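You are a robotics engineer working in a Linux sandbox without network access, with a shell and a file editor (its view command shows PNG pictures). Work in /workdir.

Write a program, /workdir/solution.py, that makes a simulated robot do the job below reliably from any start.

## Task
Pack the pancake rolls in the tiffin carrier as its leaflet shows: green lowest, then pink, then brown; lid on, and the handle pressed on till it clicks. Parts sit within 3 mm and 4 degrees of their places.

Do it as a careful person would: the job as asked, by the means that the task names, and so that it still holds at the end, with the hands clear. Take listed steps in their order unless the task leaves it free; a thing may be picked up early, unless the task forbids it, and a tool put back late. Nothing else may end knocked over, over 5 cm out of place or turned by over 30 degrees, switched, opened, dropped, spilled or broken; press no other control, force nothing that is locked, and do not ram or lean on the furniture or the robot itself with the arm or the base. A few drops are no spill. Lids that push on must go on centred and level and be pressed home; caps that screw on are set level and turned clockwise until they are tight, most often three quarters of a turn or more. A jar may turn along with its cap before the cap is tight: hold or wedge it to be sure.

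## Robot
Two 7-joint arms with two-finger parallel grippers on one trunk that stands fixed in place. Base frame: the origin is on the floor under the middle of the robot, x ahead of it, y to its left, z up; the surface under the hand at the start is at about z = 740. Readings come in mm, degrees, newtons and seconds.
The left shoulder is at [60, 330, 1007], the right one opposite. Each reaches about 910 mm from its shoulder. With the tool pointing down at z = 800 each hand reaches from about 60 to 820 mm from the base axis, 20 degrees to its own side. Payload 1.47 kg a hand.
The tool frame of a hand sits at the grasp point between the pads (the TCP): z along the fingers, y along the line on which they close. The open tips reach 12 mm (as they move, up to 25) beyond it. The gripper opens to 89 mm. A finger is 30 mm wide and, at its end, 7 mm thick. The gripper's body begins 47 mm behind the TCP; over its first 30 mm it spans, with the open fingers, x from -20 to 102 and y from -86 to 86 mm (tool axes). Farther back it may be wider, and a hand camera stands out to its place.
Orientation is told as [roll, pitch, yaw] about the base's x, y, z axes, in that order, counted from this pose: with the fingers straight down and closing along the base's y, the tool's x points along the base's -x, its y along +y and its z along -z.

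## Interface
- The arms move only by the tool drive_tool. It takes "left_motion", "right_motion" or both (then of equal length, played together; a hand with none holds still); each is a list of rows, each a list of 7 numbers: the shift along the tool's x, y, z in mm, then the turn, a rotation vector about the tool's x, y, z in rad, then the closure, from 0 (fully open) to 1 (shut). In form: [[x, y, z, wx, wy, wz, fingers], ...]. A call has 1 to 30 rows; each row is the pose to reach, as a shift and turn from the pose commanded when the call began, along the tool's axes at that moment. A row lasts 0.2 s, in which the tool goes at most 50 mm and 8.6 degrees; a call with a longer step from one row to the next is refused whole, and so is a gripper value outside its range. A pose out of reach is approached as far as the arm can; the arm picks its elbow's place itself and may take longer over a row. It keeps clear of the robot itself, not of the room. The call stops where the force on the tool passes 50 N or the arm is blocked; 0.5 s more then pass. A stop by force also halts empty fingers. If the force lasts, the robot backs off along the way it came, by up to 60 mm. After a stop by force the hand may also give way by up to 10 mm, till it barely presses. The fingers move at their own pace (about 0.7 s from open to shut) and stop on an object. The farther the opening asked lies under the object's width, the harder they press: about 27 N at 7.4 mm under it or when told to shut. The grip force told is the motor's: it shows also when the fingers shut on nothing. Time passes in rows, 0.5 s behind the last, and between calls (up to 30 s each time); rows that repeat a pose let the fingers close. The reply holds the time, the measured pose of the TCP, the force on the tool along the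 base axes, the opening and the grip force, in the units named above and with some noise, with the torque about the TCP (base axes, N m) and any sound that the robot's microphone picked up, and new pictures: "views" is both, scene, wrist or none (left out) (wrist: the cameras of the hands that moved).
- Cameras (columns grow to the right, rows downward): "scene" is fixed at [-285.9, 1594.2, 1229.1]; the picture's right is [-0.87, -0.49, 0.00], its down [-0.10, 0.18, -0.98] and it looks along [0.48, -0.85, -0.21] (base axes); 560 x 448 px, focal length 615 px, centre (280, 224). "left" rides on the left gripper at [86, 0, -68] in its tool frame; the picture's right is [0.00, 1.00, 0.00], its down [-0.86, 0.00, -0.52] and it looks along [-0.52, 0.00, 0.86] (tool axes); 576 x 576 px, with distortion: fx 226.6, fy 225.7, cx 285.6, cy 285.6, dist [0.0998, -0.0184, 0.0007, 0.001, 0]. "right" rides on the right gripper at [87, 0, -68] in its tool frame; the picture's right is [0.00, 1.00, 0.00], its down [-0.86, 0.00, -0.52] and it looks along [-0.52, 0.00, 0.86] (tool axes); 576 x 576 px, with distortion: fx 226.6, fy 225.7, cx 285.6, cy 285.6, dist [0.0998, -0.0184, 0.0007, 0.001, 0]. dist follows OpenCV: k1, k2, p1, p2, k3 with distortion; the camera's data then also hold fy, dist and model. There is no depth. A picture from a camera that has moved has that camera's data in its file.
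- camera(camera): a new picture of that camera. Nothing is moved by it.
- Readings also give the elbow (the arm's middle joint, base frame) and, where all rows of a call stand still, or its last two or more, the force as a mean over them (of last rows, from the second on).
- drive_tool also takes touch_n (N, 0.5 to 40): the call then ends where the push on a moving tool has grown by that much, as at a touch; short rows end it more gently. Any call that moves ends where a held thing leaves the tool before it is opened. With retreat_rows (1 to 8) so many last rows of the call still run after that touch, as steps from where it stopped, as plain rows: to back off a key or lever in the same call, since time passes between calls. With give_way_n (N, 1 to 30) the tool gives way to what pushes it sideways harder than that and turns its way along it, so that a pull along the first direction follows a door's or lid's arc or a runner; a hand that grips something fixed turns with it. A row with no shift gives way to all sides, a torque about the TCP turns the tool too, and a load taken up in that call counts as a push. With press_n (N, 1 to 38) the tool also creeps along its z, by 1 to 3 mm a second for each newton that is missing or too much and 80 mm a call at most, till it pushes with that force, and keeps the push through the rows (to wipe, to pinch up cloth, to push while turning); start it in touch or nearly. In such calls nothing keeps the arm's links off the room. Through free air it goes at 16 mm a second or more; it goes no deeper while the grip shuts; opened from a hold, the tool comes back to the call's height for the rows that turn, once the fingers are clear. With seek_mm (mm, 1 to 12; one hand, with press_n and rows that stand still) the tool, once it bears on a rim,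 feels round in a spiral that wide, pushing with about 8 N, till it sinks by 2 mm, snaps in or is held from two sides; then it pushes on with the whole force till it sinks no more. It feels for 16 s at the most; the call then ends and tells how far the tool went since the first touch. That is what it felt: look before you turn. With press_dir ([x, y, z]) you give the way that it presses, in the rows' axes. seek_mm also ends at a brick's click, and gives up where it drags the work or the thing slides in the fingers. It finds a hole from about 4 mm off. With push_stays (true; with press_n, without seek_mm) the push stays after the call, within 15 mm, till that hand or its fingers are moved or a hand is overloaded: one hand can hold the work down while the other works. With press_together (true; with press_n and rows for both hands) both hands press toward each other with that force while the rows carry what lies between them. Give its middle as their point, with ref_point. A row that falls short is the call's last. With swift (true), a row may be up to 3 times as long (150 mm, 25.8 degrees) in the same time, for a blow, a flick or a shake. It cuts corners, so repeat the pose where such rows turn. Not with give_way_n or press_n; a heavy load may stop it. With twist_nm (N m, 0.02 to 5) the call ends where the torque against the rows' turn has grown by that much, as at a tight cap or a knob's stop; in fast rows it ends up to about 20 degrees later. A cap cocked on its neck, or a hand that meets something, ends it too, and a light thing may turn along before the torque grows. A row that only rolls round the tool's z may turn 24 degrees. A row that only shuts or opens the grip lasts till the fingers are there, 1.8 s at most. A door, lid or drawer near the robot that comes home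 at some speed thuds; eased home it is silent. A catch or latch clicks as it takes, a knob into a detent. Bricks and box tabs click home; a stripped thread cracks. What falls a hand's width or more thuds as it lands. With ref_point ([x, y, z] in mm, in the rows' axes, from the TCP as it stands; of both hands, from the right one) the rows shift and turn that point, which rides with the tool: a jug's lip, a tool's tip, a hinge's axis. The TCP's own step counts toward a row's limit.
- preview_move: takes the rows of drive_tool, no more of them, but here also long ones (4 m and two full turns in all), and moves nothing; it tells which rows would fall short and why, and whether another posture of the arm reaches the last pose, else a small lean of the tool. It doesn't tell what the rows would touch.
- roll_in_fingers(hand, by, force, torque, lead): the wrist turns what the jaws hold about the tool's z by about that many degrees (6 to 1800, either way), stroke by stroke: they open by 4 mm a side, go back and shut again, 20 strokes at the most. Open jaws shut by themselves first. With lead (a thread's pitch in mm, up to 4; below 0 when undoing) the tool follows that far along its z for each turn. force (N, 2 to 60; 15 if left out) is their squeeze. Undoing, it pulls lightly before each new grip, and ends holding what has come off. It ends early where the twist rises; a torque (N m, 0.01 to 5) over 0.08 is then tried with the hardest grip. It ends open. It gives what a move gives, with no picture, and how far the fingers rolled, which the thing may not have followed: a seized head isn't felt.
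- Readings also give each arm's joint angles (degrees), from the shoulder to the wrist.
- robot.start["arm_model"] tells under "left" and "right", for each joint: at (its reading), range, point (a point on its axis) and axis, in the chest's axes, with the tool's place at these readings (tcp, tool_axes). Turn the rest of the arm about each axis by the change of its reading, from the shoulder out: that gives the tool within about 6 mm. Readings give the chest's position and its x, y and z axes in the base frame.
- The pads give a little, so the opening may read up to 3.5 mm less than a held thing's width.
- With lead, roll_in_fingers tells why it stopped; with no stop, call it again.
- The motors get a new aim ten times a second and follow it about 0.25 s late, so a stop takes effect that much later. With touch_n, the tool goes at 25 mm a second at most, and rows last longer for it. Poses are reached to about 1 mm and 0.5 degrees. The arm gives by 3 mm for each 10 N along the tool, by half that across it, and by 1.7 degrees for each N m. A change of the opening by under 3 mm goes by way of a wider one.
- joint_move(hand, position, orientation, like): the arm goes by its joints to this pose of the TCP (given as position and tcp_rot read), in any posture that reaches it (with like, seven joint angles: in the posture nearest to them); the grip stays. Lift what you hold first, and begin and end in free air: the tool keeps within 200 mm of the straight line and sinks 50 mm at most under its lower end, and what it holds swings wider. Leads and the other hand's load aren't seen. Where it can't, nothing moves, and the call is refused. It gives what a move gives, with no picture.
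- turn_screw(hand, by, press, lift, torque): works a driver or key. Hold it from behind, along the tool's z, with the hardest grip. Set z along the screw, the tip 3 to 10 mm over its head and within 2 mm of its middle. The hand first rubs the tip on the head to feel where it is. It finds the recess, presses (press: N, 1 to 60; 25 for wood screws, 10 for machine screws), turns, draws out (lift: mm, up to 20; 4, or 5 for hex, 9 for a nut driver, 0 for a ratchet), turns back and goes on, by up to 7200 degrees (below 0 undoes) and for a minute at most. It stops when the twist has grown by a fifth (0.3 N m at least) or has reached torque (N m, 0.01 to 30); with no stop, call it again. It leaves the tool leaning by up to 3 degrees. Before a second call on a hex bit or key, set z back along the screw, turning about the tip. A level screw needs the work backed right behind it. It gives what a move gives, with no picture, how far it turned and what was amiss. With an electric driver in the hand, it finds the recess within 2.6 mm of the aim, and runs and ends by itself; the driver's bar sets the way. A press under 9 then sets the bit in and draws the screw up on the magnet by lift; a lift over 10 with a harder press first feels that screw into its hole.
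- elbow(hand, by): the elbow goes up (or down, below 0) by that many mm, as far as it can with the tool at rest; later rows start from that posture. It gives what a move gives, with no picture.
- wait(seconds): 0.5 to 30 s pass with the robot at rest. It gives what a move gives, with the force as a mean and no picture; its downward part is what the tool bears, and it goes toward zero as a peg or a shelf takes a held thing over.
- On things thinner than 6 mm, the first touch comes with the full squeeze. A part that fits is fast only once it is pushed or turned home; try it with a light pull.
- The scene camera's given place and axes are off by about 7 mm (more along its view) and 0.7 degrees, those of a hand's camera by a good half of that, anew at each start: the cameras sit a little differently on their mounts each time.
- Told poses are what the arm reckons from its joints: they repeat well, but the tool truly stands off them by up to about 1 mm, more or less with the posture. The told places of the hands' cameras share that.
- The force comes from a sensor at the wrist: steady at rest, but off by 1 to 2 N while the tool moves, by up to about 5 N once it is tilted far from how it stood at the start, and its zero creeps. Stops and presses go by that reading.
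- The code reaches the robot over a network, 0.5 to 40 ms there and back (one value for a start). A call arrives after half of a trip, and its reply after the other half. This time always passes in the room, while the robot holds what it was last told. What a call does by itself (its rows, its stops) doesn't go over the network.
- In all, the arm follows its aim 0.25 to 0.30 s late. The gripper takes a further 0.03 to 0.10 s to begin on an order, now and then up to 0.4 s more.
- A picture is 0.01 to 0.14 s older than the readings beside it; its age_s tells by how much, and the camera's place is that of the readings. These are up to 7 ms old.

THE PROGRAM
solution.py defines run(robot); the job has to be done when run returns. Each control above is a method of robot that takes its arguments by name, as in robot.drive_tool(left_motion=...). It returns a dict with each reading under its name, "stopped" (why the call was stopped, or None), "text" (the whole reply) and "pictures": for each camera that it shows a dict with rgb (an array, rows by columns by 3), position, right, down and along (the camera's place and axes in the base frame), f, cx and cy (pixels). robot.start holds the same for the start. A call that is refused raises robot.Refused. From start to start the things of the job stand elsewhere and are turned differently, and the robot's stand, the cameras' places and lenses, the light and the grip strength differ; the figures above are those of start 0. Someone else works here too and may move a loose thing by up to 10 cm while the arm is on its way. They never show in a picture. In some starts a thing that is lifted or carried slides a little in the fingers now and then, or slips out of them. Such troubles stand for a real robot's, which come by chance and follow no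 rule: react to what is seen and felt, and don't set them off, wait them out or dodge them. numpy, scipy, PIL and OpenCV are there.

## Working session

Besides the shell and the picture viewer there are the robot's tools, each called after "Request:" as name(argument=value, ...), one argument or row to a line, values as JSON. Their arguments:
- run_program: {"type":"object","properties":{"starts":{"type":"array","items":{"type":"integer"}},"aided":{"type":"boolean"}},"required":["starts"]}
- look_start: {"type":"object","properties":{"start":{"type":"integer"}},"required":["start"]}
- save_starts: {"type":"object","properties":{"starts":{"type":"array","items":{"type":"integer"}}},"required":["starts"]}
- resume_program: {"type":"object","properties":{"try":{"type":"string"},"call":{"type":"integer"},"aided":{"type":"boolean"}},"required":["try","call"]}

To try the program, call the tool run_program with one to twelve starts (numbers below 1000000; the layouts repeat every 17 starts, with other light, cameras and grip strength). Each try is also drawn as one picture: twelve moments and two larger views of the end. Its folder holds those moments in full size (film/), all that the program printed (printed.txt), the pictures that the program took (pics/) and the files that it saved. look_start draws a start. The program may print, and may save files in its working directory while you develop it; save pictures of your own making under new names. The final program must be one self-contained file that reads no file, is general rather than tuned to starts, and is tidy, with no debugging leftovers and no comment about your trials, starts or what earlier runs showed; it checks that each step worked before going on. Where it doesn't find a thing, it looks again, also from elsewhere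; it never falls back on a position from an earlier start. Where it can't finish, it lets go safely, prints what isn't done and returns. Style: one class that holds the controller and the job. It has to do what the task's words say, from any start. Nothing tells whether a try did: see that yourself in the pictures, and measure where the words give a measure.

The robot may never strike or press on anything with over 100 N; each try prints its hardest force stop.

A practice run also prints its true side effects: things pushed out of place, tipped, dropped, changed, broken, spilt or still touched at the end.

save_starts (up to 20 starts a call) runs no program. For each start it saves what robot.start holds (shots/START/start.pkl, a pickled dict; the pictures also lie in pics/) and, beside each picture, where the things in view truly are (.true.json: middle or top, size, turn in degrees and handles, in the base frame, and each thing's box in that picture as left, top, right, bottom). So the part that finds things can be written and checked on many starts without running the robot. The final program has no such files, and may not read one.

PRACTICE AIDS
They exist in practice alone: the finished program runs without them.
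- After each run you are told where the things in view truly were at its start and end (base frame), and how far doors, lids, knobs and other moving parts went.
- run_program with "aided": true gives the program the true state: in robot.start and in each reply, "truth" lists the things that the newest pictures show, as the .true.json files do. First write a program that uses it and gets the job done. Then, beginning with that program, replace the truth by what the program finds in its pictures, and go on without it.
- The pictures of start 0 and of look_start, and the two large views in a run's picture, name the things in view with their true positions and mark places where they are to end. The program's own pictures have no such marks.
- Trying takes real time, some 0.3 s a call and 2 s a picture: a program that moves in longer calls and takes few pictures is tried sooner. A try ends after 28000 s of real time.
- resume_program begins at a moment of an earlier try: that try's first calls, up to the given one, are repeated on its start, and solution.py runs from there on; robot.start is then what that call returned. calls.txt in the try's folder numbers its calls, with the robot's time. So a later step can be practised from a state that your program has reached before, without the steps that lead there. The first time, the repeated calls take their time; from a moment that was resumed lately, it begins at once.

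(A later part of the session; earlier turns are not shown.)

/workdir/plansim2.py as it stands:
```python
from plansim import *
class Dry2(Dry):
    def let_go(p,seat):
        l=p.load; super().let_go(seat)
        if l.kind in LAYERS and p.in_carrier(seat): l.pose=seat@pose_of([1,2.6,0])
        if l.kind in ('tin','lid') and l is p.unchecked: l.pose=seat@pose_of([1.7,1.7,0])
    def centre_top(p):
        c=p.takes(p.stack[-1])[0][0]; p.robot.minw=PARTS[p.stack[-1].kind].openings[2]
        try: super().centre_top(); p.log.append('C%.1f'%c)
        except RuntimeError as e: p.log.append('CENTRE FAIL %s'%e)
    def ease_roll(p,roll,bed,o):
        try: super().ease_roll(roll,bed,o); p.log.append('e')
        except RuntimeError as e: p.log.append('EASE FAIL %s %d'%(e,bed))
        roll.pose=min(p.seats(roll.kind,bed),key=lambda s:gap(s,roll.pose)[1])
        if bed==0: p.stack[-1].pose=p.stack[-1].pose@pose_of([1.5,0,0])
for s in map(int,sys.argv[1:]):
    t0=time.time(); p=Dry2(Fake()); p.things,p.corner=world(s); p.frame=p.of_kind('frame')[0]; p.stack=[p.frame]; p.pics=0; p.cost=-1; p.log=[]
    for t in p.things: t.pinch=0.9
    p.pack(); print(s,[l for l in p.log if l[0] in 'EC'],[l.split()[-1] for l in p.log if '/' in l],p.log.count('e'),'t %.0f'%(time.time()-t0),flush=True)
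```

```bash
cd /workdir && export OMP_NUM_THREADS=1 OPENBLAS_NUM_THREADS=1 && cat src/40_look.py src/50_find.py src/60_watch.py | head -520
```

```text
    # ---------------------------------------------------------------- looking

    def look(self):
        """A picture from the working hand, with a mask of the pixels that the hand leaves free."""
        picture = self.robot.camera(camera=self.hand)["pictures"][self.hand]
        axes = np.array([picture["right"], picture["down"], picture["along"]], float).T
        told = pose_of(picture["position"], Rotation.from_matrix(axes).as_matrix())
        lens = np.array([[picture["f"], 0, picture["cx"]], [0, picture.get("fy", picture["f"]), picture["cy"]],
                         [0, 0, 1]])
        view = SimpleNamespace(hand=self.hand, rgb=np.asarray(picture["rgb"], np.float32), told=told, lens=lens,
                               distortion=np.array(picture.get("dist", np.zeros(5)), float), tool=self.tool,
                               opening=round(self.state[f"{self.hand}_grip_width"]))
        self.place_camera(view)
        return view

    def place_camera(self, view):
        view.camera = view.told @ self.mount[view.hand]
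        hidden = np.zeros(view.rgb.shape[:2], np.uint8)
        for piece in hand_shape(view.opening).fingers:
            cv2.fillConvexPoly(hidden, cv2.convexHull(project(view, apply(view.tool, piece)).astype(np.int32)), 1)
        hidden[int(project(view, apply(view.tool, [28, 0, -48]))[1]):] = 1
        view.free = 1 - cv2.dilate(hidden, np.ones((9, 9), np.uint8)).astype(np.float32)

    def calibrate(self):
        """Turns the hand about its camera to learn how that sits on its mount. Gives the pictures taken."""
        side, views = SIDE[self.hand], []
        for x, y, azimuth, lean, tilt in ((540, 220, -100, 0, 22), (580, 220, -30, 0, 3), (560, 200, 0, 0, 28),
                                          (585, 180, 0, 22, 22), (535, 180, 80, 0, 25), (530, 215, 10, -20, 20)):
            axes = attitude(azimuth * side, lean * side, tilt)
            self.move(pose_of([x, y * side, TABLE_Z + 345] - axes @ CAMERA_IN_TOOL, axes))
            views.append(self.look())
        lines, seen = self.track_corners(views[2], views)

        def misses(mount):
            cameras = np.array([view.told @ nudge(mount) for view in views])
            eyes, along = cameras[:, :3, 3], np.einsum("vij,vpj->vpi", cameras[:, :3, :3], lines)
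            across = (np.eye(3) - along[..., None] * along[..., None, :]) * seen[..., None, None]
            points = np.linalg.solve(across.sum(0), np.einsum("vpij,vj->pi", across, eyes)[..., None])[..., 0]
            errors = (unit(points - eyes[:, None]) - along)[seen] * views[0].lens[0, 0]
            return np.r_[errors.ravel(), mount / [40, 40, 40, 4, 4, 4]]

        mount = np.zeros(6)
        for scale in (1.0, 0.2):
            mount = least_squares(misses, mount, loss="cauchy", f_scale=scale).x
        self.mount[self.hand] = nudge(mount)
        for view in views:
            self.place_camera(view)
        return views

    @staticmethod
    def track_corners(first, views):
        """Sight lines of the first view's corners in all views, and where they were really found."""
        def texture(rgb):
            grey = np.log(blur(rgb.mean(axis=2), 0.8) + 15)
            return np.clip(128 + 220 * (grey - blur(grey, 5)), 0, 255).astype(np.uint8)

        def inner(free):
            return cv2.erode((free > 0.99).astype(np.uint8), np.ones((31, 31), np.uint8), borderValue=0)

        level, shape, template = TABLE_Z + 20, first.free.shape, texture(first.rgb)
        corners = cv2.goodFeaturesToTrack(template, 250, 0.02, 8, mask=inner(first.free), blockSize=7)
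        if corners is None:
            raise RuntimeError("a hand camera shows nothing")
        ground = on_level(first, np.indices(shape)[::-1].transpose(1, 2, 0), level).reshape(*shape, 3)
        lines, seen = [], []
        for view in views:
            pixels = project(view, ground)
            warped = texture(sample(view.rgb, pixels))
            there, found, _ = cv2.calcOpticalFlowPyrLK(template, warped, corners, None, winSize=(15, 15), maxLevel=2)
            back, _, _ = cv2.calcOpticalFlowPyrLK(warped, template, there, None, winSize=(15, 15), maxLevel=2)
            seen.append((found[:, 0] > 0) & (norm(back - corners, axis=2)[:, 0] < 0.3)
                        & (sample(inner(sample(view.free, pixels)), there[:, 0]) > 0))
            lines.append(sight_lines(view, project(view, on_level(first, there, level))))
        keep = np.sum(seen, axis=0) >= 4
        return np.array(lines)[:, keep], np.array(seen)[:, keep]

    # ---------------------------------------------------------------- finding parts

    @staticmethod
    def tints(rgb):
        logs = np.log(rgb + 6)
        return np.stack([logs[..., 0] - logs[..., 1], logs[..., 2] - logs[..., 1], np.log(rgb.mean(axis=-1) + 6)], -1)

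    def learn_table_colour(self, views):
        tints = np.vstack([self.tints(blur(view.rgb, 1.5))[view.free > 0] for view in views])
        greenish = (tints[:, 0] < -0.1) & (tints[:, 0] > -0.45) & (tints[:, 1] > -0.35)
        self.table_colour[self.hand] = np.median(tints[greenish], axis=0)

    def likeness(self, rgb, colour, hand):
        """From 0 to 1, how well pixels of a hand's camera match a named colour."""
        tints, (low, high) = self.tints(rgb) - self.table_colour[hand], np.array(COLOURS[colour], np.float32).T
        inside = np.minimum(tints - low, high - tints) / np.float32([0.1, 0.16, 0.4])
        return np.clip(0.5 + inside.min(axis=-1), 0, 1)

    @staticmethod
    def outline(thing, view, spacing=2.5):
        """Points, tangents, normals and colours of a part's edges in a view."""
        pieces = []
        for points, colour, thickness in PARTS[thing.kind].outlines:
            points, tangents, normals = silhouette(apply(thing.pose, points), view.camera[:3, 3], spacing)
            pieces.append((points + thickness * normals, tangents, normals, np.full(len(points), colour)))
        return [np.concatenate(column) for column in zip(*pieces)]

    def visible(self, points, view, thing):
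        """Which points of a part show in a view, past the hand, the part itself and the other parts."""
        shown = in_picture(view, points)
        way = view.camera[:3, 3] - points
        steps = np.minimum(np.r_[4:70:2.0, 70:260:3.0], norm(way, axis=1)[:, None])
        probes = points[:, None] + unit(way)[:, None] * steps[..., None]
        screens = [thing] * (thing.kind not in LAYERS) + self.others(thing, self.load)
        if self.load and self.load is not thing:
            screens.append(SimpleNamespace(kind=self.load.kind, pose=view.tool @ self.in_hand))
        for other in screens:
            near = shown[:, None] & (norm(probes - other.pose[:3, 3], axis=2) < PARTS[other.kind].radius)
            if near.any():
                near[near] = distance_to(other, probes[near]) < (-0.7 if other is thing else 0.5)
                shown &= ~near.any(axis=1)
        return shown

    def share_visible(self, thing, view):
        return self.visible(self.outline(thing, view, 8)[0], view, thing).mean()

    def edge_profiles(self, view, points, tangents, normals, colours, reach):
        """Edge strength across an outline, in half pixels to either side, and the size of a pixel there."""
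        centres = project(view, points)
        along = unit(project(view, points + 0.1 * tangents) - centres)
        outward = (project(view, points + 0.1 * normals) - centres) * 10
        outward -= along * (outward * along).sum(axis=1, keepdims=True)
        steps = np.arange(-2 * reach - 5, 2 * reach + 6) / 2
        lines = centres[:, None] + unit(outward)[:, None] * steps[:, None]
        rgb = sum(sample(view.rgb, lines + along[:, None] * shift) for shift in (-2, -1, 0, 1, 2)) / 5
        rgb = (rgb[:, :-2] + rgb[:, 1:-1] + rgb[:, 2:]) / 3
        inner, outer = rgb[:, :-8], rgb[:, 8:]
        strength = norm(rgb[:, 5:-3] - rgb[:, 3:-5], axis=2) / (rgb.mean(axis=(1, 2))[:, None] + 25)
        for colour in set(colours) - {""}:
            rows = colours == colour
            if colour in COLOURS:
                fall = self.likeness(inner[rows], colour, view.hand) - self.likeness(outer[rows], colour, view.hand)
                strength[rows] *= np.clip(2 * fall, 0, 1)
            else:
                strength[rows] *= (inner[rows].sum(axis=2) < outer[rows].sum(axis=2)) == (colour == "dark")
        strength *= sample(view.free, lines[:, 5:-5]) > 0.5
        return strength, 1 / np.maximum(norm(outward, axis=1), 1e-3)

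    def match_edges(self, thing, view, reach):
        """For each visible outline point: how it moves with the part, and its edge's distance and strength."""
        edges = self.outline(thing, view)
        shown = self.visible(edges[0], view, thing)
        if not shown.any():
            return np.zeros((0, 6)), np.zeros(0), np.zeros(0)
        points, tangents, normals, colours = (column[shown] for column in edges)
        strength, pixel = self.edge_profiles(view, points, tangents, normals, colours, reach)
        before, here, after = strength[:, :-2], strength[:, 1:-1], strength[:, 2:]
        offsets = (np.arange(1 - 2 * reach, 2 * reach)
                   + ((after - before) / np.maximum(4 * here - 2 * (after + before), 1e-6)).clip(-1, 1)) / 2
        peaks = (here > before) * (here >= after) * sureness(here)
        best = np.arange(len(points)), (peaks * np.exp(-(offsets / reach) ** 2)).argmax(axis=1)
        local, facing = apply(inv(thing.pose), points), normals @ thing.pose[:3, :3]
        return np.c_[facing, np.radians(np.cross(local, facing))] / pixel[:, None], offsets[best], peaks[best]

    def fit(self, thing, views, freedom=RESTING, searches=SEARCH):
        """Moves a part's pose onto the edges that the views show. Gives the share of its outline that is found.

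        The freedom is how far off the pose may be, along and about the part's own axes.
        """
        prior, change, stiffness = thing.pose, np.zeros(6), 4 / np.square(freedom)
        fewest, found = 0.2 * len(self.outline(thing, views[0])[0]), 0.0
        for reach in searches:
            rows, misses, weights = map(np.concatenate, zip(*(self.match_edges(thing, view, reach) for view in views)))
            step = np.zeros(6)
            for scale in (reach, reach / 2, reach / 4, reach / 4):
                trust = weights / (1 + ((misses - rows @ step) / scale) ** 2) ** 2
                step = np.linalg.solve(rows.T * trust @ rows + np.diag(stiffness),
                                       rows.T @ (trust * misses) - stiffness * change)
            change += step
            thing.pose = prior @ nudge(change)
            found = weights @ (abs(misses - rows @ step) < 1.3) / max(len(rows), fewest)
        return found

    def confirm(self, thing, views, freedom=RESTING, searches=SEARCH, enough=0.45):
        """How well the views show a part about where it is believed to be, or zero. Its pose is refined."""
        believed, results = thing.pose, []
        for reaches in (searches, (4, 3, 2, 2)):
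            thing.pose = believed
            results.append((self.fit(thing, views, freedom, reaches), thing.pose))
            if results[-1][0] > 0.72:
                break
        found, pose = max(results, key=lambda result: result[0])
        thing.pose = pose if found > enough else believed
        return found if found > enough else 0.0

    def best_turn(self, thing, views, within=90, step=2.0):
        """Turns a round part so that its lugs or posts lie on the strongest edges."""
        def score(pose):
            total = 0.0
            for view in views:
                edges = self.outline(SimpleNamespace(kind=thing.kind, pose=pose), view)
                outer = norm(apply(inv(pose), edges[0])[:, :2], axis=1) > 74
                strength = self.edge_profiles(view, *(column[outer] for column in edges), 2)[0].max(axis=1)
                total += (sureness(strength) - 0.5) @ in_picture(view, edges[0][outer])
            return total

        thing.pose = max((thing.pose @ pose_of(yaw=yaw) for yaw in np.arange(-within, within, step)), key=score)

    def recognise(self, thing, views, freedom, searches, enough):
        """Confirms a part that, if it is round, may be turned any way."""
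        if thing.kind in ("frame", "tin") and self.confirm(thing, views, freedom, searches, enough=0.2):
            self.best_turn(thing, views)
        return self.confirm(thing, views, freedom, searches, enough)

    def from_above(self, views, colour, level):
        """A map of how well each place at a height matches a colour; zero where no view shows it."""
        ground, total, seen = MAP + level * UP, 0, 0
        for view in views:
            pixels = project(view, ground)
            weight = sample(view.free, pixels) * (300 / norm(ground - view.camera[:3, 3], axis=2)) ** 4
            total = total + weight * sample(self.likeness(blur(view.rgb, 0.8), colour, view.hand), pixels)
            seen = seen + weight
        return (total / np.maximum(seen, 0.02)).astype(np.float32)

    def find_table(self, views):
        """Finds the table, and its far right corner, by which the walls and the shelf are placed."""
        table = self.from_above(views, "table", TABLE_Z)
        rows, columns = (np.flatnonzero(table.sum(axis=axis) * MAP_STEP > 200) for axis in (1, 0))
        self.on_table[rows[0]:rows[-1], columns[0]:columns[-1]] = True
        self.corner = MAP[rows[-1], columns[0]] + TABLE_Z * UP

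    def floor_under(self, place):
        """The height of the table or the tray at a place."""
        trays = [thing for thing in self.others() if "tray" in thing.kind]
        return TABLE_Z + TRAY_FLOOR * any(distance_to(thing, np.r_[place[:2], TABLE_Z]) < 0 for thing in trays)

    def candidates(self, kind, views, floor=None):
        """Poses at which the views show a part's patch of colour, the likeliest first."""
        colour, height, size = PARTS[kind].patch
        match = self.from_above(views, colour, (floor or TABLE_Z + 2) + height) * self.on_table
        for thing in self.others():
            if colour == "grey" == PARTS[thing.kind].patch[0] and thing.kind != kind:
                match *= distance_to(thing, MAP + (TABLE_Z + 2) * UP) > 2
        half = int(norm(size) / 2 / MAP_STEP) + 8
        offsets = (np.indices((2 * half + 1,) * 2).transpose(1, 2, 0) - half) * MAP_STEP
        yaws = np.arange(-180, 0, min(10.0, 900 / size[0])) if len(size) == 2 else [0.0]
        scores, poses = [], []
        for yaw in yaws:
            local = abs(offsets @ pose_of(yaw=yaw)[:2, :2]) if len(size) == 2 else norm(offsets, axis=2)[..., None]
            beyond = (local - np.array(size) / 2).max(axis=2)
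            inside, around = beyond < 0, (beyond > 2) & (beyond < 12)
            scores.append(cv2.filter2D(match, -1, inside / inside.sum() - around / around.sum()))
        score, turn = np.max(scores, axis=0), np.argmax(scores, axis=0)
        score *= MAP[..., 0] < self.corner[0] - 80
        while score.max() > 0.15 and len(poses) < PARTS[kind].count + 6:
            at = np.unravel_index(score.argmax(), score.shape)
            place = MAP[at] + (floor or self.floor_under(MAP[at])) * UP
            poses.append(pose_of(place, yaw=yaws[turn[at]]) @ PARTS[kind].stance)
            score[norm(MAP - MAP[at], axis=2) < np.clip(0.6 * size[0], 30, 60)] = 0
        return poses

    def identify(self, thing, poses, views, freedom=RESTING):
        """Takes the pose that the part's outline bears out best and that no twin has. Tells whether there is one."""
        def taken(pose):
            return any(distance_to(twin, pose[:3, 3]) < 4 for twin in self.others(thing) if twin.kind == thing.kind)

        def hidden(view):
            core = apply(thing.pose, block((-20, 0, 20), [0], [0]))
            return self.share_visible(thing, view) < 0.25 or (
                thing.kind in LAYERS and not self.visible(core, view, thing).any())

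        chosen, most = None, 0.0
        for pose in itertools.filterfalse(taken, poses):
            thing.pose = pose
            best = sorted(views, key=lambda view: -self.share_visible(thing, view) / gap(view.camera, pose)[0])[:3]
            if hidden(best[0]):
                continue
            found = self.recognise(thing, best, freedom, SEARCH, enough=0.5)
            if found > most + 0.1 and not taken(thing.pose):
                chosen, most = thing.pose, found
            if most > 0.7:
                break
        thing.pose = chosen
        return chosen is not None

    # ---------------------------------------------------------------- keeping track of parts

    def survey(self):
        """Calibrates both cameras and finds every part."""
        for self.hand in SIDE:
            self.unwind()
        views = []
        for hand in ("right", "left"):
            self.work_with(hand)
            views += self.calibrate()
            self.learn_table_colour([view for view in views if view.hand == hand])
        self.find_table(views)
        for kind in PARTS:
            poses = self.candidates(kind, views)
            for thing in self.of_kind(kind):
                self.identify(thing, poses, views)

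    def look_at(self, points, height=170.0, axes=None, unlike=None):
        """Takes a picture from the handiest pose over the posts that shows the points past the fingers."""
        middle = points.mean(axis=0)
        now = self.coordinates(pose_of(middle, self.tool[:3, :3] if axes is None else axes))
        ahead = bearing(middle - SHOULDER[self.hand])
        turns = [now[3:], *block((now[3], ahead - 50, ahead, ahead + 50), [0], (0, 20, 35, 50))]
        offsets = block(range(-150, 151, 30), range(-150, 151, 30), [height])
        if unlike:
            offsets = offsets[norm((middle + offsets - unlike.camera[:3, 3])[:, :2], axis=1) > 100]
        options = sorted(itertools.product(turns, offsets),
                         key=lambda option: norm(option[0] - now[3:]) * (3 if self.load else 1) + norm(option[1][:2]))
        best, most = None, -1.0
        for turn, offset in options:
            axes = attitude(*turn)
            tool = pose_of(middle + offset - axes @ CAMERA_IN_TOOL, axes)
            tool = shifted(tool, max(8 - self.headroom(tool), 0) * UP)
            x, y, z = (sight := apply(inv(tool), points) - CAMERA_IN_TOOL).T
            shown = (x < 0.2 * z) & (x > -0.95 * z) & (abs(y) < 0.9 * np.hypot(x, z))
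            if self.load and shown.mean() > most + 0.08:
                probes = CAMERA_IN_TOOL + unit(sight)[:, None] * np.arange(30, 180, 3)[:, None]
                shown &= distance_to(SimpleNamespace(kind=self.load.kind, pose=self.in_hand), probes).min(axis=1) > 3
            if shown.mean() > most + 0.08 and self.strain(tool, self.hand) < 0.8 and self.free_room([tool]) > 15:
                best, most = tool, shown.mean()
                if most > 0.92:
                    break
        if best is None:
            raise RuntimeError("the camera cannot be brought there")
        self.travel(best)
        return self.look()

    def whereabouts(self, thing, last_seen, views):
        """Poses at which a lost part may be. It may also have fallen onto the carrier."""
        top = self.stack[-1]
        if thing is top:
            return self.candidates(thing.kind, views, TABLE_Z if last_seen is None else last_seen[2, 3])
        poses = self.candidates(thing.kind, views)
        if self.frame.pose is not None and (top.kind == "tin" or thing.kind == "tin"):
            floor = (self.seats(thing.kind)[0] @ inv(PARTS[thing.kind].stance))[2, 3]
            poses = [pose for pose in self.candidates(thing.kind, views, floor) if self.in_carrier(pose)] + poses
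        return poses

    @staticmethod
    def fallen(kind, poses, view):
        """Poses of a fallen part that have its patch on the same lines of sight as the given ones."""
        eye, patch = view.camera[:3, 3], PARTS[kind].patch[1] * UP
        for pose, fall in itertools.product(poses, PARTS[kind].falls):
            seen, lying = apply(pose, patch) - eye, apply(pose @ fall, patch) - eye
            yield shifted(pose @ fall, seen * lying[2] / seen[2] - lying)

    def spot(self, thing, place, last_seen):
        """Looks for a part around a place, and gives two views of it if it is there."""
        views, stacked = [self.look_at(place + ring(140, 0, 24), height=340)], among(thing, self.stack)
        poses = self.whereabouts(thing, last_seen, views)
        falls = [] if stacked else self.fallen(thing.kind, poses[:4], views[0])
        if self.identify(thing, poses, views) or self.identify(thing, falls, views, FALLEN):
            with suppress(RuntimeError):
                views.append(self.look_at(apply(thing.pose, PARTS[thing.kind].corners), unlike=views[0]))
            freedom = RESTING if stacked else ROLLED if thing.kind in LAYERS else FALLEN
            if self.recognise(thing, views, freedom, WIDE_SEARCH, enough=0.35):
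                self.settle(thing)
                return views
        thing.pose = None
        return None

    def search(self, thing):
        """Looks for a part that is not where it was believed to be: near there first, then all over the table."""
        places = [] if thing.pose is None else [np.r_[thing.pose[:2, 3], TABLE_Z]]
        places += sorted(block((430, 680), (-330, -100, 130, 400), [TABLE_Z]),
                         key=lambda place: norm(place - (places or [self.tool[:3, 3]])[0]))
        last_seen, thing.pose = thing.pose, None
        for place in places:
            with suppress(RuntimeError):
                if not self.load and place[1] * SIDE[self.hand] < -300:
                    self.work_with(OTHER[self.hand])
                if views := self.spot(thing, place, last_seen):
                    return views
        raise LookupError(f"the {thing.kind} is nowhere to be seen")

    def take_stock(self):
        """Looks for each part of the job whose place is not known."""
        for thing in self.things:
            if thing.pose is None and (thing is self.frame or PARTS[thing.kind].openings):
                self.search(thing)

    def settle(self, thing):
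        """Puts a part that was measured to lie about flat on the table or a tray exactly so."""
        rest = self.floor_under(thing.pose[:3, 3]) + PARTS[thing.kind].stance[2, 3]
        if max(abs(thing.pose[2, 3] - rest), np.radians(tilt_of(thing.pose)) * PARTS[thing.kind].radius) < 2.5:
            thing.pose = pose_of(np.r_[thing.pose[:2, 3], rest], yaw=yaw_of(thing.pose))

    def still_there(self, thing, view):
        """False if a view ought to show a part and does not."""
        believed = thing.pose
        there = self.share_visible(thing, view) < 0.3 or self.confirm(thing, [view], enough=0.25)
        there, thing.pose = there and gap(believed, thing.pose)[0] < 8, believed
        return there

    def missing_near(self, thing, view):
        """The loose parts around a part that a view shows to have gone."""
        return [other for other in self.others(thing) if PARTS[other.kind].openings
                and not self.in_carrier(other.pose) and gap(other.pose, thing.pose)[0] < 230
                and self.share_visible(other, view) > 0.6 and not self.still_there(other, view)]

    def follow_carrier(self, views):
        """Refines the carrier's pose by its top part and its posts, and tells whether the views show it there."""
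        top, before = self.stack[-1], self.stack[-1].pose
        if not self.confirm(top, views, freedom=(4, 4, 1, 0.3, 0.3, 3)):
            return False
        top.pose = upright(top.pose)
        if top is not self.unchecked:
            for thing in self.stack[:-1] + self.packed_rolls:
                thing.pose = top.pose @ inv(upright(before)) @ thing.pose
        if top.kind in ("tin", "lid"):
            self.confirm(self.frame, views, (3, 3, 0.2, 0.02, 0.02, 1), (7, 5, 3, 2, 2), enough=0.35)
        return True

    def drift(self):
        """How far the carrier's top part is off the frame's axis."""
        return (self.stack[-1].pose - self.frame.pose)[:3, 3] * [1, 1, 0]

    def locate_carrier(self, axes=None):
        """Gives views from where the carrier shows well. If it has been moved, it is found anew."""
        top, before = self.stack[-1], self.stack[-1].pose
        height = PARTS[top.kind].skin[:, 2].max() if top is not self.frame else 0
        views = [self.look_at(apply(before, ring(85, height, 24)), axes=axes)]
        if self.follow_carrier(views):
            return views
        carrier = [(thing, inv(before) @ thing.pose) for thing in self.others(self.load) if self.in_carrier(thing.pose)]
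        for thing, _ in carrier:
            thing.pose = before if thing is top else None
        found = before
        try:
            views = self.search(top)
            found = pose_of(top.pose[:3, 3], yaw=yaw_of(before) + wrap(yaw_of(top.pose) - yaw_of(before), 180))
        finally:
            for thing, relative in carrier:
                thing.pose = found @ relative
        if top.kind == "lid":
            self.best_turn(self.frame, views)
        raise RuntimeError("the carrier has been moved")

    def holds(self, thing, force=0.25):
        """Whether the fingers press on something as wide as a part. A light force is read several times."""
        forces = [self.reading("grip_force")]
        while len(forces) < 4 and np.mean(forces) < force + 0.5:
            self.drive([self.tool])
            forces.append(self.reading("grip_force"))
        return 2.5 < self.reading("grip_width") < PARTS[thing.kind].openings[2] + 3.5 and np.mean(forces) > force

    def check_load(self, view):
        """Measures how the load sits in the fingers. If it has left them, it is looked for."""
        load, held = self.load, self.holds(self.load)
        freedom = PINCHED if load.kind in LAYERS else LOOSE
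        if self.confirm(load, [view], freedom, (24, 16, 10, 6, 4, 3, 2), enough=0.3 if held else 0.45):
            if load.kind == "tin":
                self.best_turn(load, [view], within=12, step=0.5)
            self.in_hand = inv(view.tool) @ load.pose
        elif not held:
            self.load = None
            self.search(load)
            if load.kind in ("tin", "lid") and self.in_carrier(load.pose):
                self.stack.append(load)
                self.unchecked = load
            if load.kind in LAYERS:
                self.tumbled = [load] * 2
            raise RuntimeError(f"the {load.kind} has left the hand")
```

```bash
cd /workdir && export OMP_NUM_THREADS=1 OPENBLAS_NUM_THREADS=1 && (timeout 200 python plansim2.py 3 2>&1 | tail -8); grep -n "pinch" solution.py | head
```

```text
The carrier is packed.
3 ['C0.0', 'C0.0', 'C0.0', 'C0.0', 'C0.0', 'C0.0', 'C0.0'] ['0.0', '1.6', '2.0', '0.1', '0.1', '1.6', '1.4', '0.1', '0.0', '1.3', '1.3', '0.1', '0.0', '0.1'] 9 t 58
1209:        """Tells whether the fingers get hold of a part. A soft roll is first touched, then pinched just enough."""
```

Request:
run_program(
  starts=[85,86,87,88,89,90,91,92,93,94,95,101],
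  aided=true,
)

```text
start 85: the program ran to its end; ended at 1458 s after 845 calls; force stops 0; side effects: none; picture: runs/052_start85/film.png
truly, at the start (base frame, mm): carrier frame middle [485.0, 60.0, 830.0], turned -86.0 degrees; enamel tin middle [543.0, 280.0, 766.0], turned -135.0 degrees; green pancake roll middle [745.0, 44.0, 752.0], turned 74.0 degrees; green pancake roll middle [579.0, -120.0, 756.0], turned 148.0 degrees; green pancake roll middle [325.0, -117.0, 752.0], turned 90.0 degrees; enamel tin middle [543.0, 460.0, 766.0], turned -135.0 degrees; pink pancake roll middle [518.0, -206.0, 756.0], turned -161.0 degrees; pink pancake roll middle [424.0, -350.0, 752.0], turned -21.0 degrees; pink pancake roll middle [651.0, -218.0, 756.0], turned -77.0 degrees; enamel tin middle [717.0, 280.0, 766.0], turned -135.0 degrees; brown pancake roll middle [687.0, -423.0, 752.0], turned 39.0 degrees; brown pancake roll middle [619.0, 88.0, 752.0], turned -96.0 degrees; brown pancake roll middle [587.0, -305.0, 756.0], turned -20.0 degrees; enamel lid middle [717.0, 460.0, 762.0], turned -90.0 degrees; carrier handle middle [728.0, -220.0, 778.0], turned -90.0 degrees; white parts tray middle [618.0, -220.0, 746.0], turned -90.0 degrees
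truly, at the end (base frame, mm): carrier frame middle [484.0, 60.0, 830.0], turned -86.0 degrees; enamel tin middle [484.0, 60.0, 767.0], turned 95.0 degrees; enamel tin middle [485.0, 60.0, 812.0], turned 94.0 degrees; enamel tin middle [485.0, 60.0, 857.0], turned 95.0 degrees; enamel lid middle [485.0, 60.0, 891.0], turned -132.0 degrees; carrier handle middle [484.0, 60.0, 936.0], turned -86.0 degrees; red parts tray middle [630.0, 370.0, 746.0], turned -90.0 degrees; white parts tray middle [618.0, -220.0, 746.0], turned -90.0 degrees
Once more: the fingers met something beside the tin.
Once more: something has been moved at the tin.
The carrier is packed.

start 86: the program ran to its end; ended at 1253 s after 672 calls; force stops 0; side effects: none; picture: runs/052_start86/film.png
truly, at the start (base frame, mm): carrier frame middle [652.0, 112.0, 830.0], turned -96.0 degrees; enamel tin middle [593.0, 330.0, 766.0], turned -135.0 degrees; green pancake roll middle [494.0, 121.0, 752.0], turned -23.0 degrees; green pancake roll middle [559.0, -262.0, 756.0], turned -27.0 degrees; green pancake roll middle [776.0, 116.0, 752.0], turned 63.0 degrees; enamel tin middle [593.0, 510.0, 766.0], turned -135.0 degrees; pink pancake roll middle [628.0, -51.0, 756.0], turned 68.0 degrees; pink pancake roll middle [648.0, -153.0, 756.0], turned -108.0 degrees; pink pancake roll middle [765.0, -297.0, 756.0], turned 9.0 degrees; enamel tin middle [767.0, 330.0, 766.0], turned -135.0 degrees; brown pancake roll middle [411.0, -94.0, 752.0], turned 49.0 degrees; brown pancake roll middle [476.0, 35.0, 752.0], turned 137.0 degrees; brown pancake roll middle [404.0, -313.0, 752.0], turned 0.0 degrees; enamel lid middle [767.0, 510.0, 762.0], turned -90.0 degrees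; carrier handle middle [719.0, -108.0, 778.0], turned -79.0 degrees; white parts tray middle [668.0, -170.0, 746.0], turned -90.0 degrees
truly, at the end (base frame, mm): carrier frame middle [652.0, 112.0, 830.0], turned -96.0 degrees; enamel tin middle [652.0, 112.0, 767.0], turned 84.0 degrees; enamel tin middle [653.0, 112.0, 812.0], turned 84.0 degrees; enamel tin middle [651.0, 112.0, 857.0], turned -98.0 degrees; enamel lid middle [651.0, 113.0, 891.0], turned -97.0 degrees; carrier handle middle [652.0, 112.0, 936.0], turned -96.0 degrees
Once more: the hand was stopped on its way.
Once more: the pink has left the hand.
Once more: the hand was stopped on its way.
Once more: the brown has left the hand.
The carrier is packed.

start 87: the program ran to its end; ended at 938 s after 499 calls; force stops 0; side effects: none; picture: runs/052_start87/film.png
truly, at the start (base frame, mm): carrier frame middle [587.0, 65.0, 830.0], turned 87.0 degrees; enamel tin middle [543.0, 280.0, 766.0], turned -135.0 degrees; green pancake roll middle [729.0, 53.0, 752.0], turned -135.0 degrees; green pancake roll middle [444.0, -393.0, 752.0], turned 90.0 degrees; green pancake roll middle [624.0, -235.0, 756.0], turned -86.0 degrees; enamel tin middle [543.0, 460.0, 766.0], turned -135.0 degrees; pink pancake roll middle [542.0, -181.0, 756.0], turned 126.0 degrees; pink pancake roll middle [396.0, -8.0, 752.0], turned 15.0 degrees; pink pancake roll middle [600.0, -458.0, 752.0], turned -84.0 degrees; enamel tin middle [717.0, 280.0, 766.0], turned -135.0 degrees; brown pancake roll middle [375.0, -230.0, 752.0], turned -177.0 degrees; brown pancake roll middle [444.0, 76.0, 752.0], turned 18.0 degrees; brown pancake roll middle [557.0, -273.0, 756.0], turned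 52.0 degrees; enamel lid middle [717.0, 460.0, 762.0], turned -90.0 degrees; carrier handle middle [728.0, -220.0, 778.0], turned -90.0 degrees; white parts tray middle [618.0, -220.0, 746.0], turned -90.0 degrees
truly, at the end (base frame, mm): carrier frame middle [587.0, 65.0, 830.0], turned 87.0 degrees; enamel tin middle [587.0, 65.0, 767.0], turned 87.0 degrees; enamel tin middle [587.0, 65.0, 812.0], turned 88.0 degrees; enamel tin middle [586.0, 66.0, 857.0], turned 87.0 degrees; enamel lid middle [586.0, 66.0, 891.0], turned -139.0 degrees; carrier handle middle [587.0, 65.0, 936.0], turned -93.0 degrees; red parts tray middle [630.0, 370.0, 746.0], turned -90.0 degrees; white parts tray middle [618.0, -220.0, 746.0], turned -90.0 degrees
Once more: something has been moved at the green.
The carrier is packed.

start 88: the program ran to its end; ended at 1106 s after 604 calls; force stops 0; side effects: none; picture: runs/052_start88/film.png
truly, at the start (base frame, mm): carrier frame middle [614.0, 63.0, 830.0], turned -8.0 degrees; enamel tin middle [543.0, 280.0, 766.0], turned -135.0 degrees; green pancake roll middle [449.0, 105.0, 752.0], turned -123.0 degrees; green pancake roll middle [390.0, -179.0, 752.0], turned -52.0 degrees; green pancake roll middle [363.0, -354.0, 752.0], turned -145.0 degrees; enamel tin middle [543.0, 460.0, 766.0], turned -135.0 degrees; pink pancake roll middle [399.0, 11.0, 752.0], turned -156.0 degrees; pink pancake roll middle [706.0, -447.0, 752.0], turned 160.0 degrees; pink pancake roll middle [520.0, -130.0, 756.0], turned -121.0 degrees; enamel tin middle [717.0, 280.0, 766.0], turned -135.0 degrees; brown pancake roll middle [518.0, -220.0, 756.0], turned -1.0 degrees; brown pancake roll middle [622.0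, -106.0, 756.0], turned -99.0 degrees; brown pancake roll middle [564.0, -313.0, 756.0], turned -87.0 degrees; enamel lid middle [717.0, 460.0, 762.0], turned -90.0 degrees; carrier handle middle [735.0, -227.0, 778.0], turned 77.0 degrees; white parts tray middle [618.0, -220.0, 746.0], turned -90.0 degrees
truly, at the end (base frame, mm): carrier frame middle [614.0, 62.0, 830.0], turned -9.0 degrees; enamel tin middle [614.0, 62.0, 767.0], turned 171.0 degrees; enamel tin middle [614.0, 62.0, 812.0], turned 170.0 degrees; enamel tin middle [614.0, 61.0, 857.0], turned 170.0 degrees; enamel lid middle [614.0, 62.0, 891.0], turned 125.0 degrees; carrier handle middle [614.0, 62.0, 936.0], turned 171.0 degrees; red parts tray middle [630.0, 370.0, 746.0], turned -90.0 degrees; white parts tray middle [618.0, -220.0, 746.0], turned -90.0 degrees
Once more: something has been moved at the brown.
Once more: the handle has left the hand.
The carrier is packed.

start 89: the program ran to its end; ended at 1100 s after 591 calls; force stops 0; side effects: none; picture: runs/052_start89/film.png
truly, at the start (base frame, mm): carrier frame middle [655.0, 120.0, 830.0], turned -90.0 degrees; enamel tin middle [593.0, 331.0, 766.0], turned -135.0 degrees; green pancake roll middle [493.0, 91.0, 752.0], turned -89.0 degrees; green pancake roll middle [582.0, -213.0, 756.0], turned 63.0 degrees; green pancake roll middle [598.0, -91.0, 756.0], turned -40.0 degrees; enamel tin middle [593.0, 511.0, 766.0], turned -135.0 degrees; pink pancake roll middle [517.0, -404.0, 752.0], turned -176.0 degrees; pink pancake roll middle [568.0, -284.0, 756.0], turned 0.0 degrees; pink pancake roll middle [674.0, -234.0, 756.0], turned -42.0 degrees; enamel tin middle [767.0, 330.0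, 766.0], turned -135.0 degrees; brown pancake roll middle [497.0, -102.0, 752.0], turned -94.0 degrees; brown pancake roll middle [769.0, 112.0, 752.0], turned 80.0 degrees; brown pancake roll middle [474.0, -246.0, 752.0], turned -13.0 degrees; enamel lid middle [767.0, 510.0, 762.0], turned -90.0 degrees; carrier handle middle [778.0, -170.0, 778.0], turned -90.0 degrees; white parts tray middle [668.0, -170.0, 746.0], turned -90.0 degrees
truly, at the end (base frame, mm): carrier frame middle [654.0, 120.0, 830.0], turned -91.0 degrees; enamel tin middle [654.0, 119.0, 767.0], turned -92.0 degrees; enamel tin middle [655.0, 119.0, 812.0], turned 90.0 degrees; enamel tin middle [655.0, 119.0, 857.0], turned -91.0 degrees; enamel lid middle [655.0, 120.0, 891.0], turned -90.0 degrees; carrier handle middle [654.0, 120.0, 936.0], turned -91.0 degrees
The carrier is packed.

start 90: the program ran to its end; ended at 989 s after 524 calls; force stops 0; side effects: none; picture: runs/052_start90/film.png
truly, at the start (base frame, mm): carrier frame middle [638.0, 110.0, 830.0], turned -87.0 degrees; enamel tin middle [593.0, 330.0, 766.0], turned -135.0 degrees; green pancake roll middle [568.0, -56.0, 756.0], turned -3.0 degrees; green pancake roll middle [478.0, -198.0, 752.0], turned -38.0 degrees; green pancake roll middle [635.0, -356.0, 752.0], turned -5.0 degrees; enamel tin middle [593.0, 510.0, 766.0], turned -135.0 degrees; pink pancake roll middle [434.0, -5.0, 752.0], turned 86.0 degrees; pink pancake roll middle [568.0, -249.0, 756.0], turned -94.0 degrees; pink pancake roll middle [675.0, -198.0, 756.0], turned 2.0 degrees; enamel tin middle [767.0, 330.0, 766.0], turned -135.0 degrees; brown pancake roll middle [587.0, -126.0, 756.0], turned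 -99.0 degrees; brown pancake roll middle [784.0, 41.0, 752.0], turned -3.0 degrees; brown pancake roll middle [675.0, -255.0, 756.0], turned 3.0 degrees; enamel lid middle [767.0, 510.0, 762.0], turned -90.0 degrees; carrier handle middle [721.0, -97.0, 778.0], turned -145.0 degrees; white parts tray middle [668.0, -170.0, 746.0], turned -90.0 degrees
truly, at the end (base frame, mm): carrier frame middle [638.0, 110.0, 830.0], turned -87.0 degrees; enamel tin middle [638.0, 110.0, 767.0], turned -86.0 degrees; enamel tin middle [638.0, 109.0, 812.0], turned 93.0 degrees; enamel tin middle [638.0, 110.0, 857.0], turned -86.0 degrees; enamel lid middle [638.0, 110.0, 891.0], turned -132.0 degrees; carrier handle middle [638.0, 110.0, 936.0], turned -87.0 degrees
The carrier is packed.

start 91: the program ran to its end; ended at 1046 s after 586 calls; force stops 0; side effects: none; picture: runs/052_start91/film.png
truly, at the start (base frame, mm): carrier frame middle [448.0, 41.0, 830.0], turned -3.0 degrees; enamel tin middle [564.0, 279.0, 766.0], turned -134.0 degrees; green pancake roll middle [604.0, -259.0, 756.0], turned 121.0 degrees; green pancake roll middle [517.0, -195.0, 756.0], turned -147.0 degrees; green pancake roll middle [653.0, -182.0, 756.0], turned -3.0 degrees; enamel tin middle [560.0, 459.0, 766.0], turned -134.0 degrees; pink pancake roll middle [626.0, -105.0, 756.0], turned -62.0 degrees; pink pancake roll middle [655.0, -474.0, 752.0], turned -75.0 degrees; pink pancake roll middle [697.0, 80.0, 752.0], turned -120.0 degrees; enamel tin middle [738.0, 283.0, 766.0], turned -134.0 degrees; brown pancake roll middle [423.0, -141.0, 752.0], turned 171.0 degrees; brown pancake roll middle [621.0, 102.0, 752.0], turned -107.0 degrees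; brown pancake roll middle [511.0, -279.0, 756.0], turned 69.0 degrees; enamel lid middle [734.0, 463.0, 762.0], turned -89.0 degrees; carrier handle middle [326.0, -260.0, 774.0], turned 43.0 degrees; white parts tray middle [618.0, -220.0, 746.0], turned -90.0 degrees
truly, at the end (base frame, mm): carrier frame middle [449.0, 41.0, 830.0], turned -3.0 degrees; enamel tin middle [448.0, 41.0, 767.0], turned 178.0 degrees; enamel tin middle [448.0, 40.0, 812.0], turned 178.0 degrees; enamel tin middle [448.0, 41.0, 857.0], turned 177.0 degrees; enamel lid middle [449.0, 41.0, 891.0], turned -178.0 degrees; carrier handle middle [449.0, 41.0, 936.0], turned 177.0 degrees; red parts tray middle [649.0, 371.0, 746.0], turned -89.0 degrees; white parts tray middle [618.0, -220.0, 746.0], turned -90.0 degrees
Once more: the fingers missed the green.
Once more: the hand was stopped on its way.
The carrier is packed.

start 92: the program ran to its end; ended at 1120 s after 621 calls; force stops 0; side effects: none; picture: runs/052_start92/film.png
truly, at the start (base frame, mm): carrier frame middle [657.0, 108.0, 830.0], turned -89.0 degrees; enamel tin middle [593.0, 330.0, 766.0], turned -135.0 degrees; green pancake roll middle [509.0, 108.0, 752.0], turned -101.0 degrees; green pancake roll middle [578.0, -394.0, 752.0], turned -95.0 degrees; green pancake roll middle [624.0, -128.0, 756.0], turned -122.0 degrees; enamel tin middle [593.0, 510.0, 766.0], turned -135.0 degrees; pink pancake roll middle [801.0, -226.0, 756.0], turned 96.0 degrees; pink pancake roll middle [365.0, -110.0, 752.0], turned 125.0 degrees; pink pancake roll middle [675.0, -198.0, 756.0], turned 2.0 degrees; enamel tin middle [767.0, 330.0, 766.0], turned -135.0 degrees; brown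 pancake roll middle [421.0, -8.0, 752.0], turned -70.0 degrees; brown pancake roll middle [607.0, -35.0, 756.0], turned -12.0 degrees; brown pancake roll middle [728.0, -288.0, 756.0], turned 152.0 degrees; enamel lid middle [767.0, 510.0, 762.0], turned -90.0 degrees; carrier handle middle [785.0, -77.0, 776.0], turned -76.0 degrees; white parts tray middle [668.0, -170.0, 746.0], turned -90.0 degrees
truly, at the end (base frame, mm): carrier frame middle [656.0, 108.0, 830.0], turned -88.0 degrees; enamel tin middle [656.0, 108.0, 767.0], turned 91.0 degrees; enamel tin middle [655.0, 107.0, 812.0], turned 92.0 degrees; enamel tin middle [656.0, 108.0, 857.0], turned -88.0 degrees; enamel lid middle [655.0, 108.0, 891.0], turned -88.0 degrees; carrier handle middle [656.0, 108.0, 936.0], turned -88.0 degrees
Once more: the pink has left the hand.
The carrier is packed.

start 93: the program ran to its end; ended at 1132 s after 626 calls; force stops 0; side effects: none; picture: runs/052_start93/film.png
truly, at the start (base frame, mm): carrier frame middle [609.0, 61.0, 830.0], turned -84.0 degrees; enamel tin middle [543.0, 280.0, 766.0], turned -135.0 degrees; green pancake roll middle [725.0, 33.0, 752.0], turned -105.0 degrees; green pancake roll middle [367.0, -233.0, 752.0], turned 36.0 degrees; green pancake roll middle [523.0, -238.0, 756.0], turned -25.0 degrees; enamel tin middle [543.0, 460.0, 766.0], turned -135.0 degrees; pink pancake roll middle [542.0, -111.0, 756.0], turned -179.0 degrees; pink pancake roll middle [630.0, -350.0, 756.0], turned -25.0 degrees; pink pancake roll middle [456.0, 10.0, 752.0], turned 72.0 degrees; enamel tin middle [717.0, 280.0, 766.0], turned -135.0 degrees; brown pancake roll middle [542.0, -415.0, 752.0], turned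 128.0 degrees; brown pancake roll middle [640.0, -95.0, 756.0], turned 158.0 degrees; brown pancake roll middle [654.0, -245.0, 756.0], turned 164.0 degrees; enamel lid middle [717.0, 460.0, 762.0], turned -90.0 degrees; carrier handle middle [728.0, -220.0, 778.0], turned -90.0 degrees; white parts tray middle [618.0, -220.0, 746.0], turned -90.0 degrees
truly, at the end (base frame, mm): carrier frame middle [609.0, 61.0, 830.0], turned -84.0 degrees; enamel tin middle [609.0, 62.0, 767.0], turned 96.0 degrees; enamel tin middle [609.0, 62.0, 812.0], turned 96.0 degrees; enamel tin middle [609.0, 59.0, 857.0], turned 96.0 degrees; enamel lid middle [609.0, 59.0, 891.0], turned -130.0 degrees; carrier handle middle [609.0, 61.0, 936.0], turned -84.0 degrees; red parts tray middle [630.0, 370.0, 746.0], turned -90.0 degrees; white parts tray middle [618.0, -220.0, 746.0], turned -90.0 degrees
Once more: something has been moved at the tin.
The carrier is packed.

start 94: the program ran to its end; ended at 909 s after 477 calls; force stops 0; side effects: none; picture: runs/052_start94/film.png
truly, at the start (base frame, mm): carrier frame middle [680.0, 54.0, 830.0], turned -19.0 degrees; enamel tin middle [543.0, 280.0, 766.0], turned -135.0 degrees; green pancake roll middle [505.0, -298.0, 756.0], turned -97.0 degrees; green pancake roll middle [382.0, -154.0, 752.0], turned 89.0 degrees; green pancake roll middle [645.0, -207.0, 756.0], turned 154.0 degrees; enamel tin middle [543.0, 460.0, 766.0], turned -135.0 degrees; pink pancake roll middle [518.0, -163.0, 756.0], turned -2.0 degrees; pink pancake roll middle [351.0, -252.0, 752.0], turned -120.0 degrees; pink pancake roll middle [579.0, -467.0, 752.0], turned 44.0 degrees; enamel tin middle [717.0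, 280.0, 766.0], turned -135.0 degrees; brown pancake roll middle [423.0, -68.0, 752.0], turned -17.0 degrees; brown pancake roll middle [578.0, -320.0, 756.0], turned 111.0 degrees; brown pancake roll middle [697.0, -311.0, 756.0], turned -156.0 degrees; enamel lid middle [717.0, 460.0, 762.0], turned -90.0 degrees; carrier handle middle [730.0, -171.0, 778.0], turned -93.0 degrees; white parts tray middle [618.0, -220.0, 746.0], turned -90.0 degrees
truly, at the end (base frame, mm): carrier frame middle [680.0, 54.0, 830.0], turned -19.0 degrees; enamel tin middle [680.0, 54.0, 767.0], turned 161.0 degrees; enamel tin middle [681.0, 53.0, 812.0], turned 162.0 degrees; enamel tin middle [680.0, 54.0, 857.0], turned 162.0 degrees; enamel lid middle [680.0, 55.0, 891.0], turned -152.0 degrees; carrier handle middle [680.0, 54.0, 936.0], turned -19.0 degrees; red parts tray middle [630.0, 370.0, 746.0], turned -90.0 degrees; white parts tray middle [618.0, -220.0, 746.0], turned -90.0 degrees
The carrier is packed.

start 95: the program ran to its end; ended at 944 s after 495 calls; force stops 0; side effects: none; picture: runs/052_start95/film.png
truly, at the start (base frame, mm): carrier frame middle [723.0, 63.0, 830.0], turned 94.0 degrees; enamel tin middle [593.0, 280.0, 766.0], turned -135.0 degrees; green pancake roll middle [568.0, -106.0, 756.0], turned -3.0 degrees; green pancake roll middle [562.0, -292.0, 756.0], turned 132.0 degrees; green pancake roll middle [675.0, -191.0, 756.0], turned 1.0 degrees; enamel tin middle [593.0, 460.0, 766.0], turned -135.0 degrees; pink pancake roll middle [495.0, 68.0, 752.0], turned -85.0 degrees; pink pancake roll middle [457.0, -214.0, 752.0], turned 84.0 degrees; pink pancake roll middle [676.0, -287.0, 756.0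], turned -139.0 degrees; enamel tin middle [767.0, 280.0, 766.0], turned -135.0 degrees; brown pancake roll middle [568.0, -220.0, 756.0], turned -1.0 degrees; brown pancake roll middle [765.0, -153.0, 756.0], turned 50.0 degrees; brown pancake roll middle [585.0, -357.0, 756.0], turned 3.0 degrees; enamel lid middle [767.0, 460.0, 762.0], turned -90.0 degrees; carrier handle middle [763.0, -336.0, 776.0], turned -103.0 degrees; white parts tray middle [668.0, -220.0, 746.0], turned -90.0 degrees
truly, at the end (base frame, mm): carrier frame middle [723.0, 63.0, 830.0], turned 94.0 degrees; enamel tin middle [723.0, 64.0, 767.0], turned 94.0 degrees; enamel tin middle [723.0, 64.0, 812.0], turned 95.0 degrees; enamel tin middle [723.0, 62.0, 857.0], turned -87.0 degrees; enamel lid middle [723.0, 63.0, 891.0], turned -131.0 degrees; carrier handle middle [723.0, 63.0, 936.0], turned -86.0 degrees
The carrier is packed.

start 101: the program ran to its end; ended at 1315 s after 747 calls; force stops 0; side effects: none; picture: runs/052_start101/film.png
truly, at the start (base frame, mm): carrier frame middle [744.0, 51.0, 830.0], turned 179.0 degrees; enamel tin middle [581.0, 270.0, 766.0], turned -129.0 degrees; green pancake roll middle [504.0, 90.0, 752.0], turned 104.0 degrees; green pancake roll middle [563.0, 5.0, 752.0], turned -23.0 degrees; green pancake roll middle [671.0, -155.0, 756.0], turned -174.0 degrees; enamel tin middle [564.0, 449.0, 766.0], turned -129.0 degrees; pink pancake roll middle [568.0, -163.0, 756.0], turned -2.0 degrees; pink pancake roll middle [570.0, -291.0, 756.0], turned 91.0 degrees; pink pancake roll middle [700.0, -244.0, 756.0], turned -159.0 degrees; enamel tin middle [755.0, 287.0, 766.0], turned -129.0 degrees;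 brown pancake roll middle [710.0, -321.0, 756.0], turned -59.0 degrees; brown pancake roll middle [467.0, -161.0, 752.0], turned 102.0 degrees; brown pancake roll middle [585.0, -441.0, 752.0], turned -148.0 degrees; enamel lid middle [737.0, 466.0, 762.0], turned -84.0 degrees; carrier handle middle [778.0, -220.0, 778.0], turned -90.0 degrees; white parts tray middle [668.0, -220.0, 746.0], turned -90.0 degrees
truly, at the end (base frame, mm): carrier frame middle [744.0, 52.0, 830.0], turned 178.0 degrees; enamel tin middle [743.0, 52.0, 767.0], turned 177.0 degrees; enamel tin middle [743.0, 52.0, 812.0], turned 179.0 degrees; enamel tin middle [742.0, 51.0, 857.0], turned 178.0 degrees; enamel lid middle [742.0, 52.0, 891.0], turned -175.0 degrees; carrier handle middle [744.0, 52.0, 936.0], turned -2.0 degrees; red parts tray middle [659.0, 368.0, 746.0], turned -84.0 degrees
Once more: something has been moved at the green.
The carrier is packed.
```

```bash
cd /workdir && cp -r src src_052 && python fin2.py 'runs/052_*' 2>&1 | cut -c1-260; for d in runs/052_*; do echo $d $(grep -c '> ease_roll' $d/log.txt) $(grep -c '> centre_top' $d/log.txt) $(grep -c '> move_aside' $d/log.txt) $(grep -c '> stroke' $d/log.txt); done; cat fin2.py
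```

```text
runs/052_start101 5 4 0 0
runs/052_start85 6 3 0 0
runs/052_start86 1 2 2 3
runs/052_start87 0 1 0 0
runs/052_start88 2 1 0 0
runs/052_start89 2 2 1 0
runs/052_start90 2 1 0 0
runs/052_start91 1 2 0 0
runs/052_start92 1 3 0 1
runs/052_start93 4 3 0 0
runs/052_start94 0 1 0 0
runs/052_start95 0 2 0 0
"""worst true offsets of each run: relative to the frame and to the part beneath"""
from lab import *
for r in sorted(glob.glob('runs/'+sys.argv[1])):
    R=pickle.load(open(r+'/rec.pkl','rb')); P={}; tilt={}
    for a in R:
        T=a['truth']; f=[t for t in T if t['name']=='carrier frame']
        if not f: continue
        F=pose_of([*f[0]['centre'][:2],0],yaw=f[0]['yaw'])
        for t in T:
            k=NAME.get(t['name']); x=apply(inv(F),t['centre'])
            if k in LAYERS and norm(x[:2])<60 and abs(x[2]-761-45*LAYERS.index(k))<5: key=(k,round(x[0]/42)); P[key]=np.r_[wrap(x[0],42),x[1]]; tilt[key]=t['tilt']
            if k=='tin' and norm(x[:2])<8 and x[2]<862: P['tin',round((x[2]-767)/45)]=x[:2]
            if k=='lid' and norm(x[:2])<8 and abs(x[2]-891)<3: P['tin',3]=x[:2]
    tins=[P.get(('tin',i),np.full(2,np.nan)) for i in range(4)]
    print(r[5:],'tins+lid/frame',norm(tins,axis=1).round(1),'/below',norm(np.diff(tins,axis=0),axis=1).round(1),'rolls/frame',np.round([max([norm(x) for (k,b),x in P.items() if k==c] or [np.nan]) for c in LAYERS],1),'/tin',np.round([max([norm(x-tins[i]) for (k,b),x in P.items() if k==c] or [np.nan]) for i,c in enumerate(LAYERS)],1),len(tilt),[v for v in tilt.values() if v>3] or '')
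```

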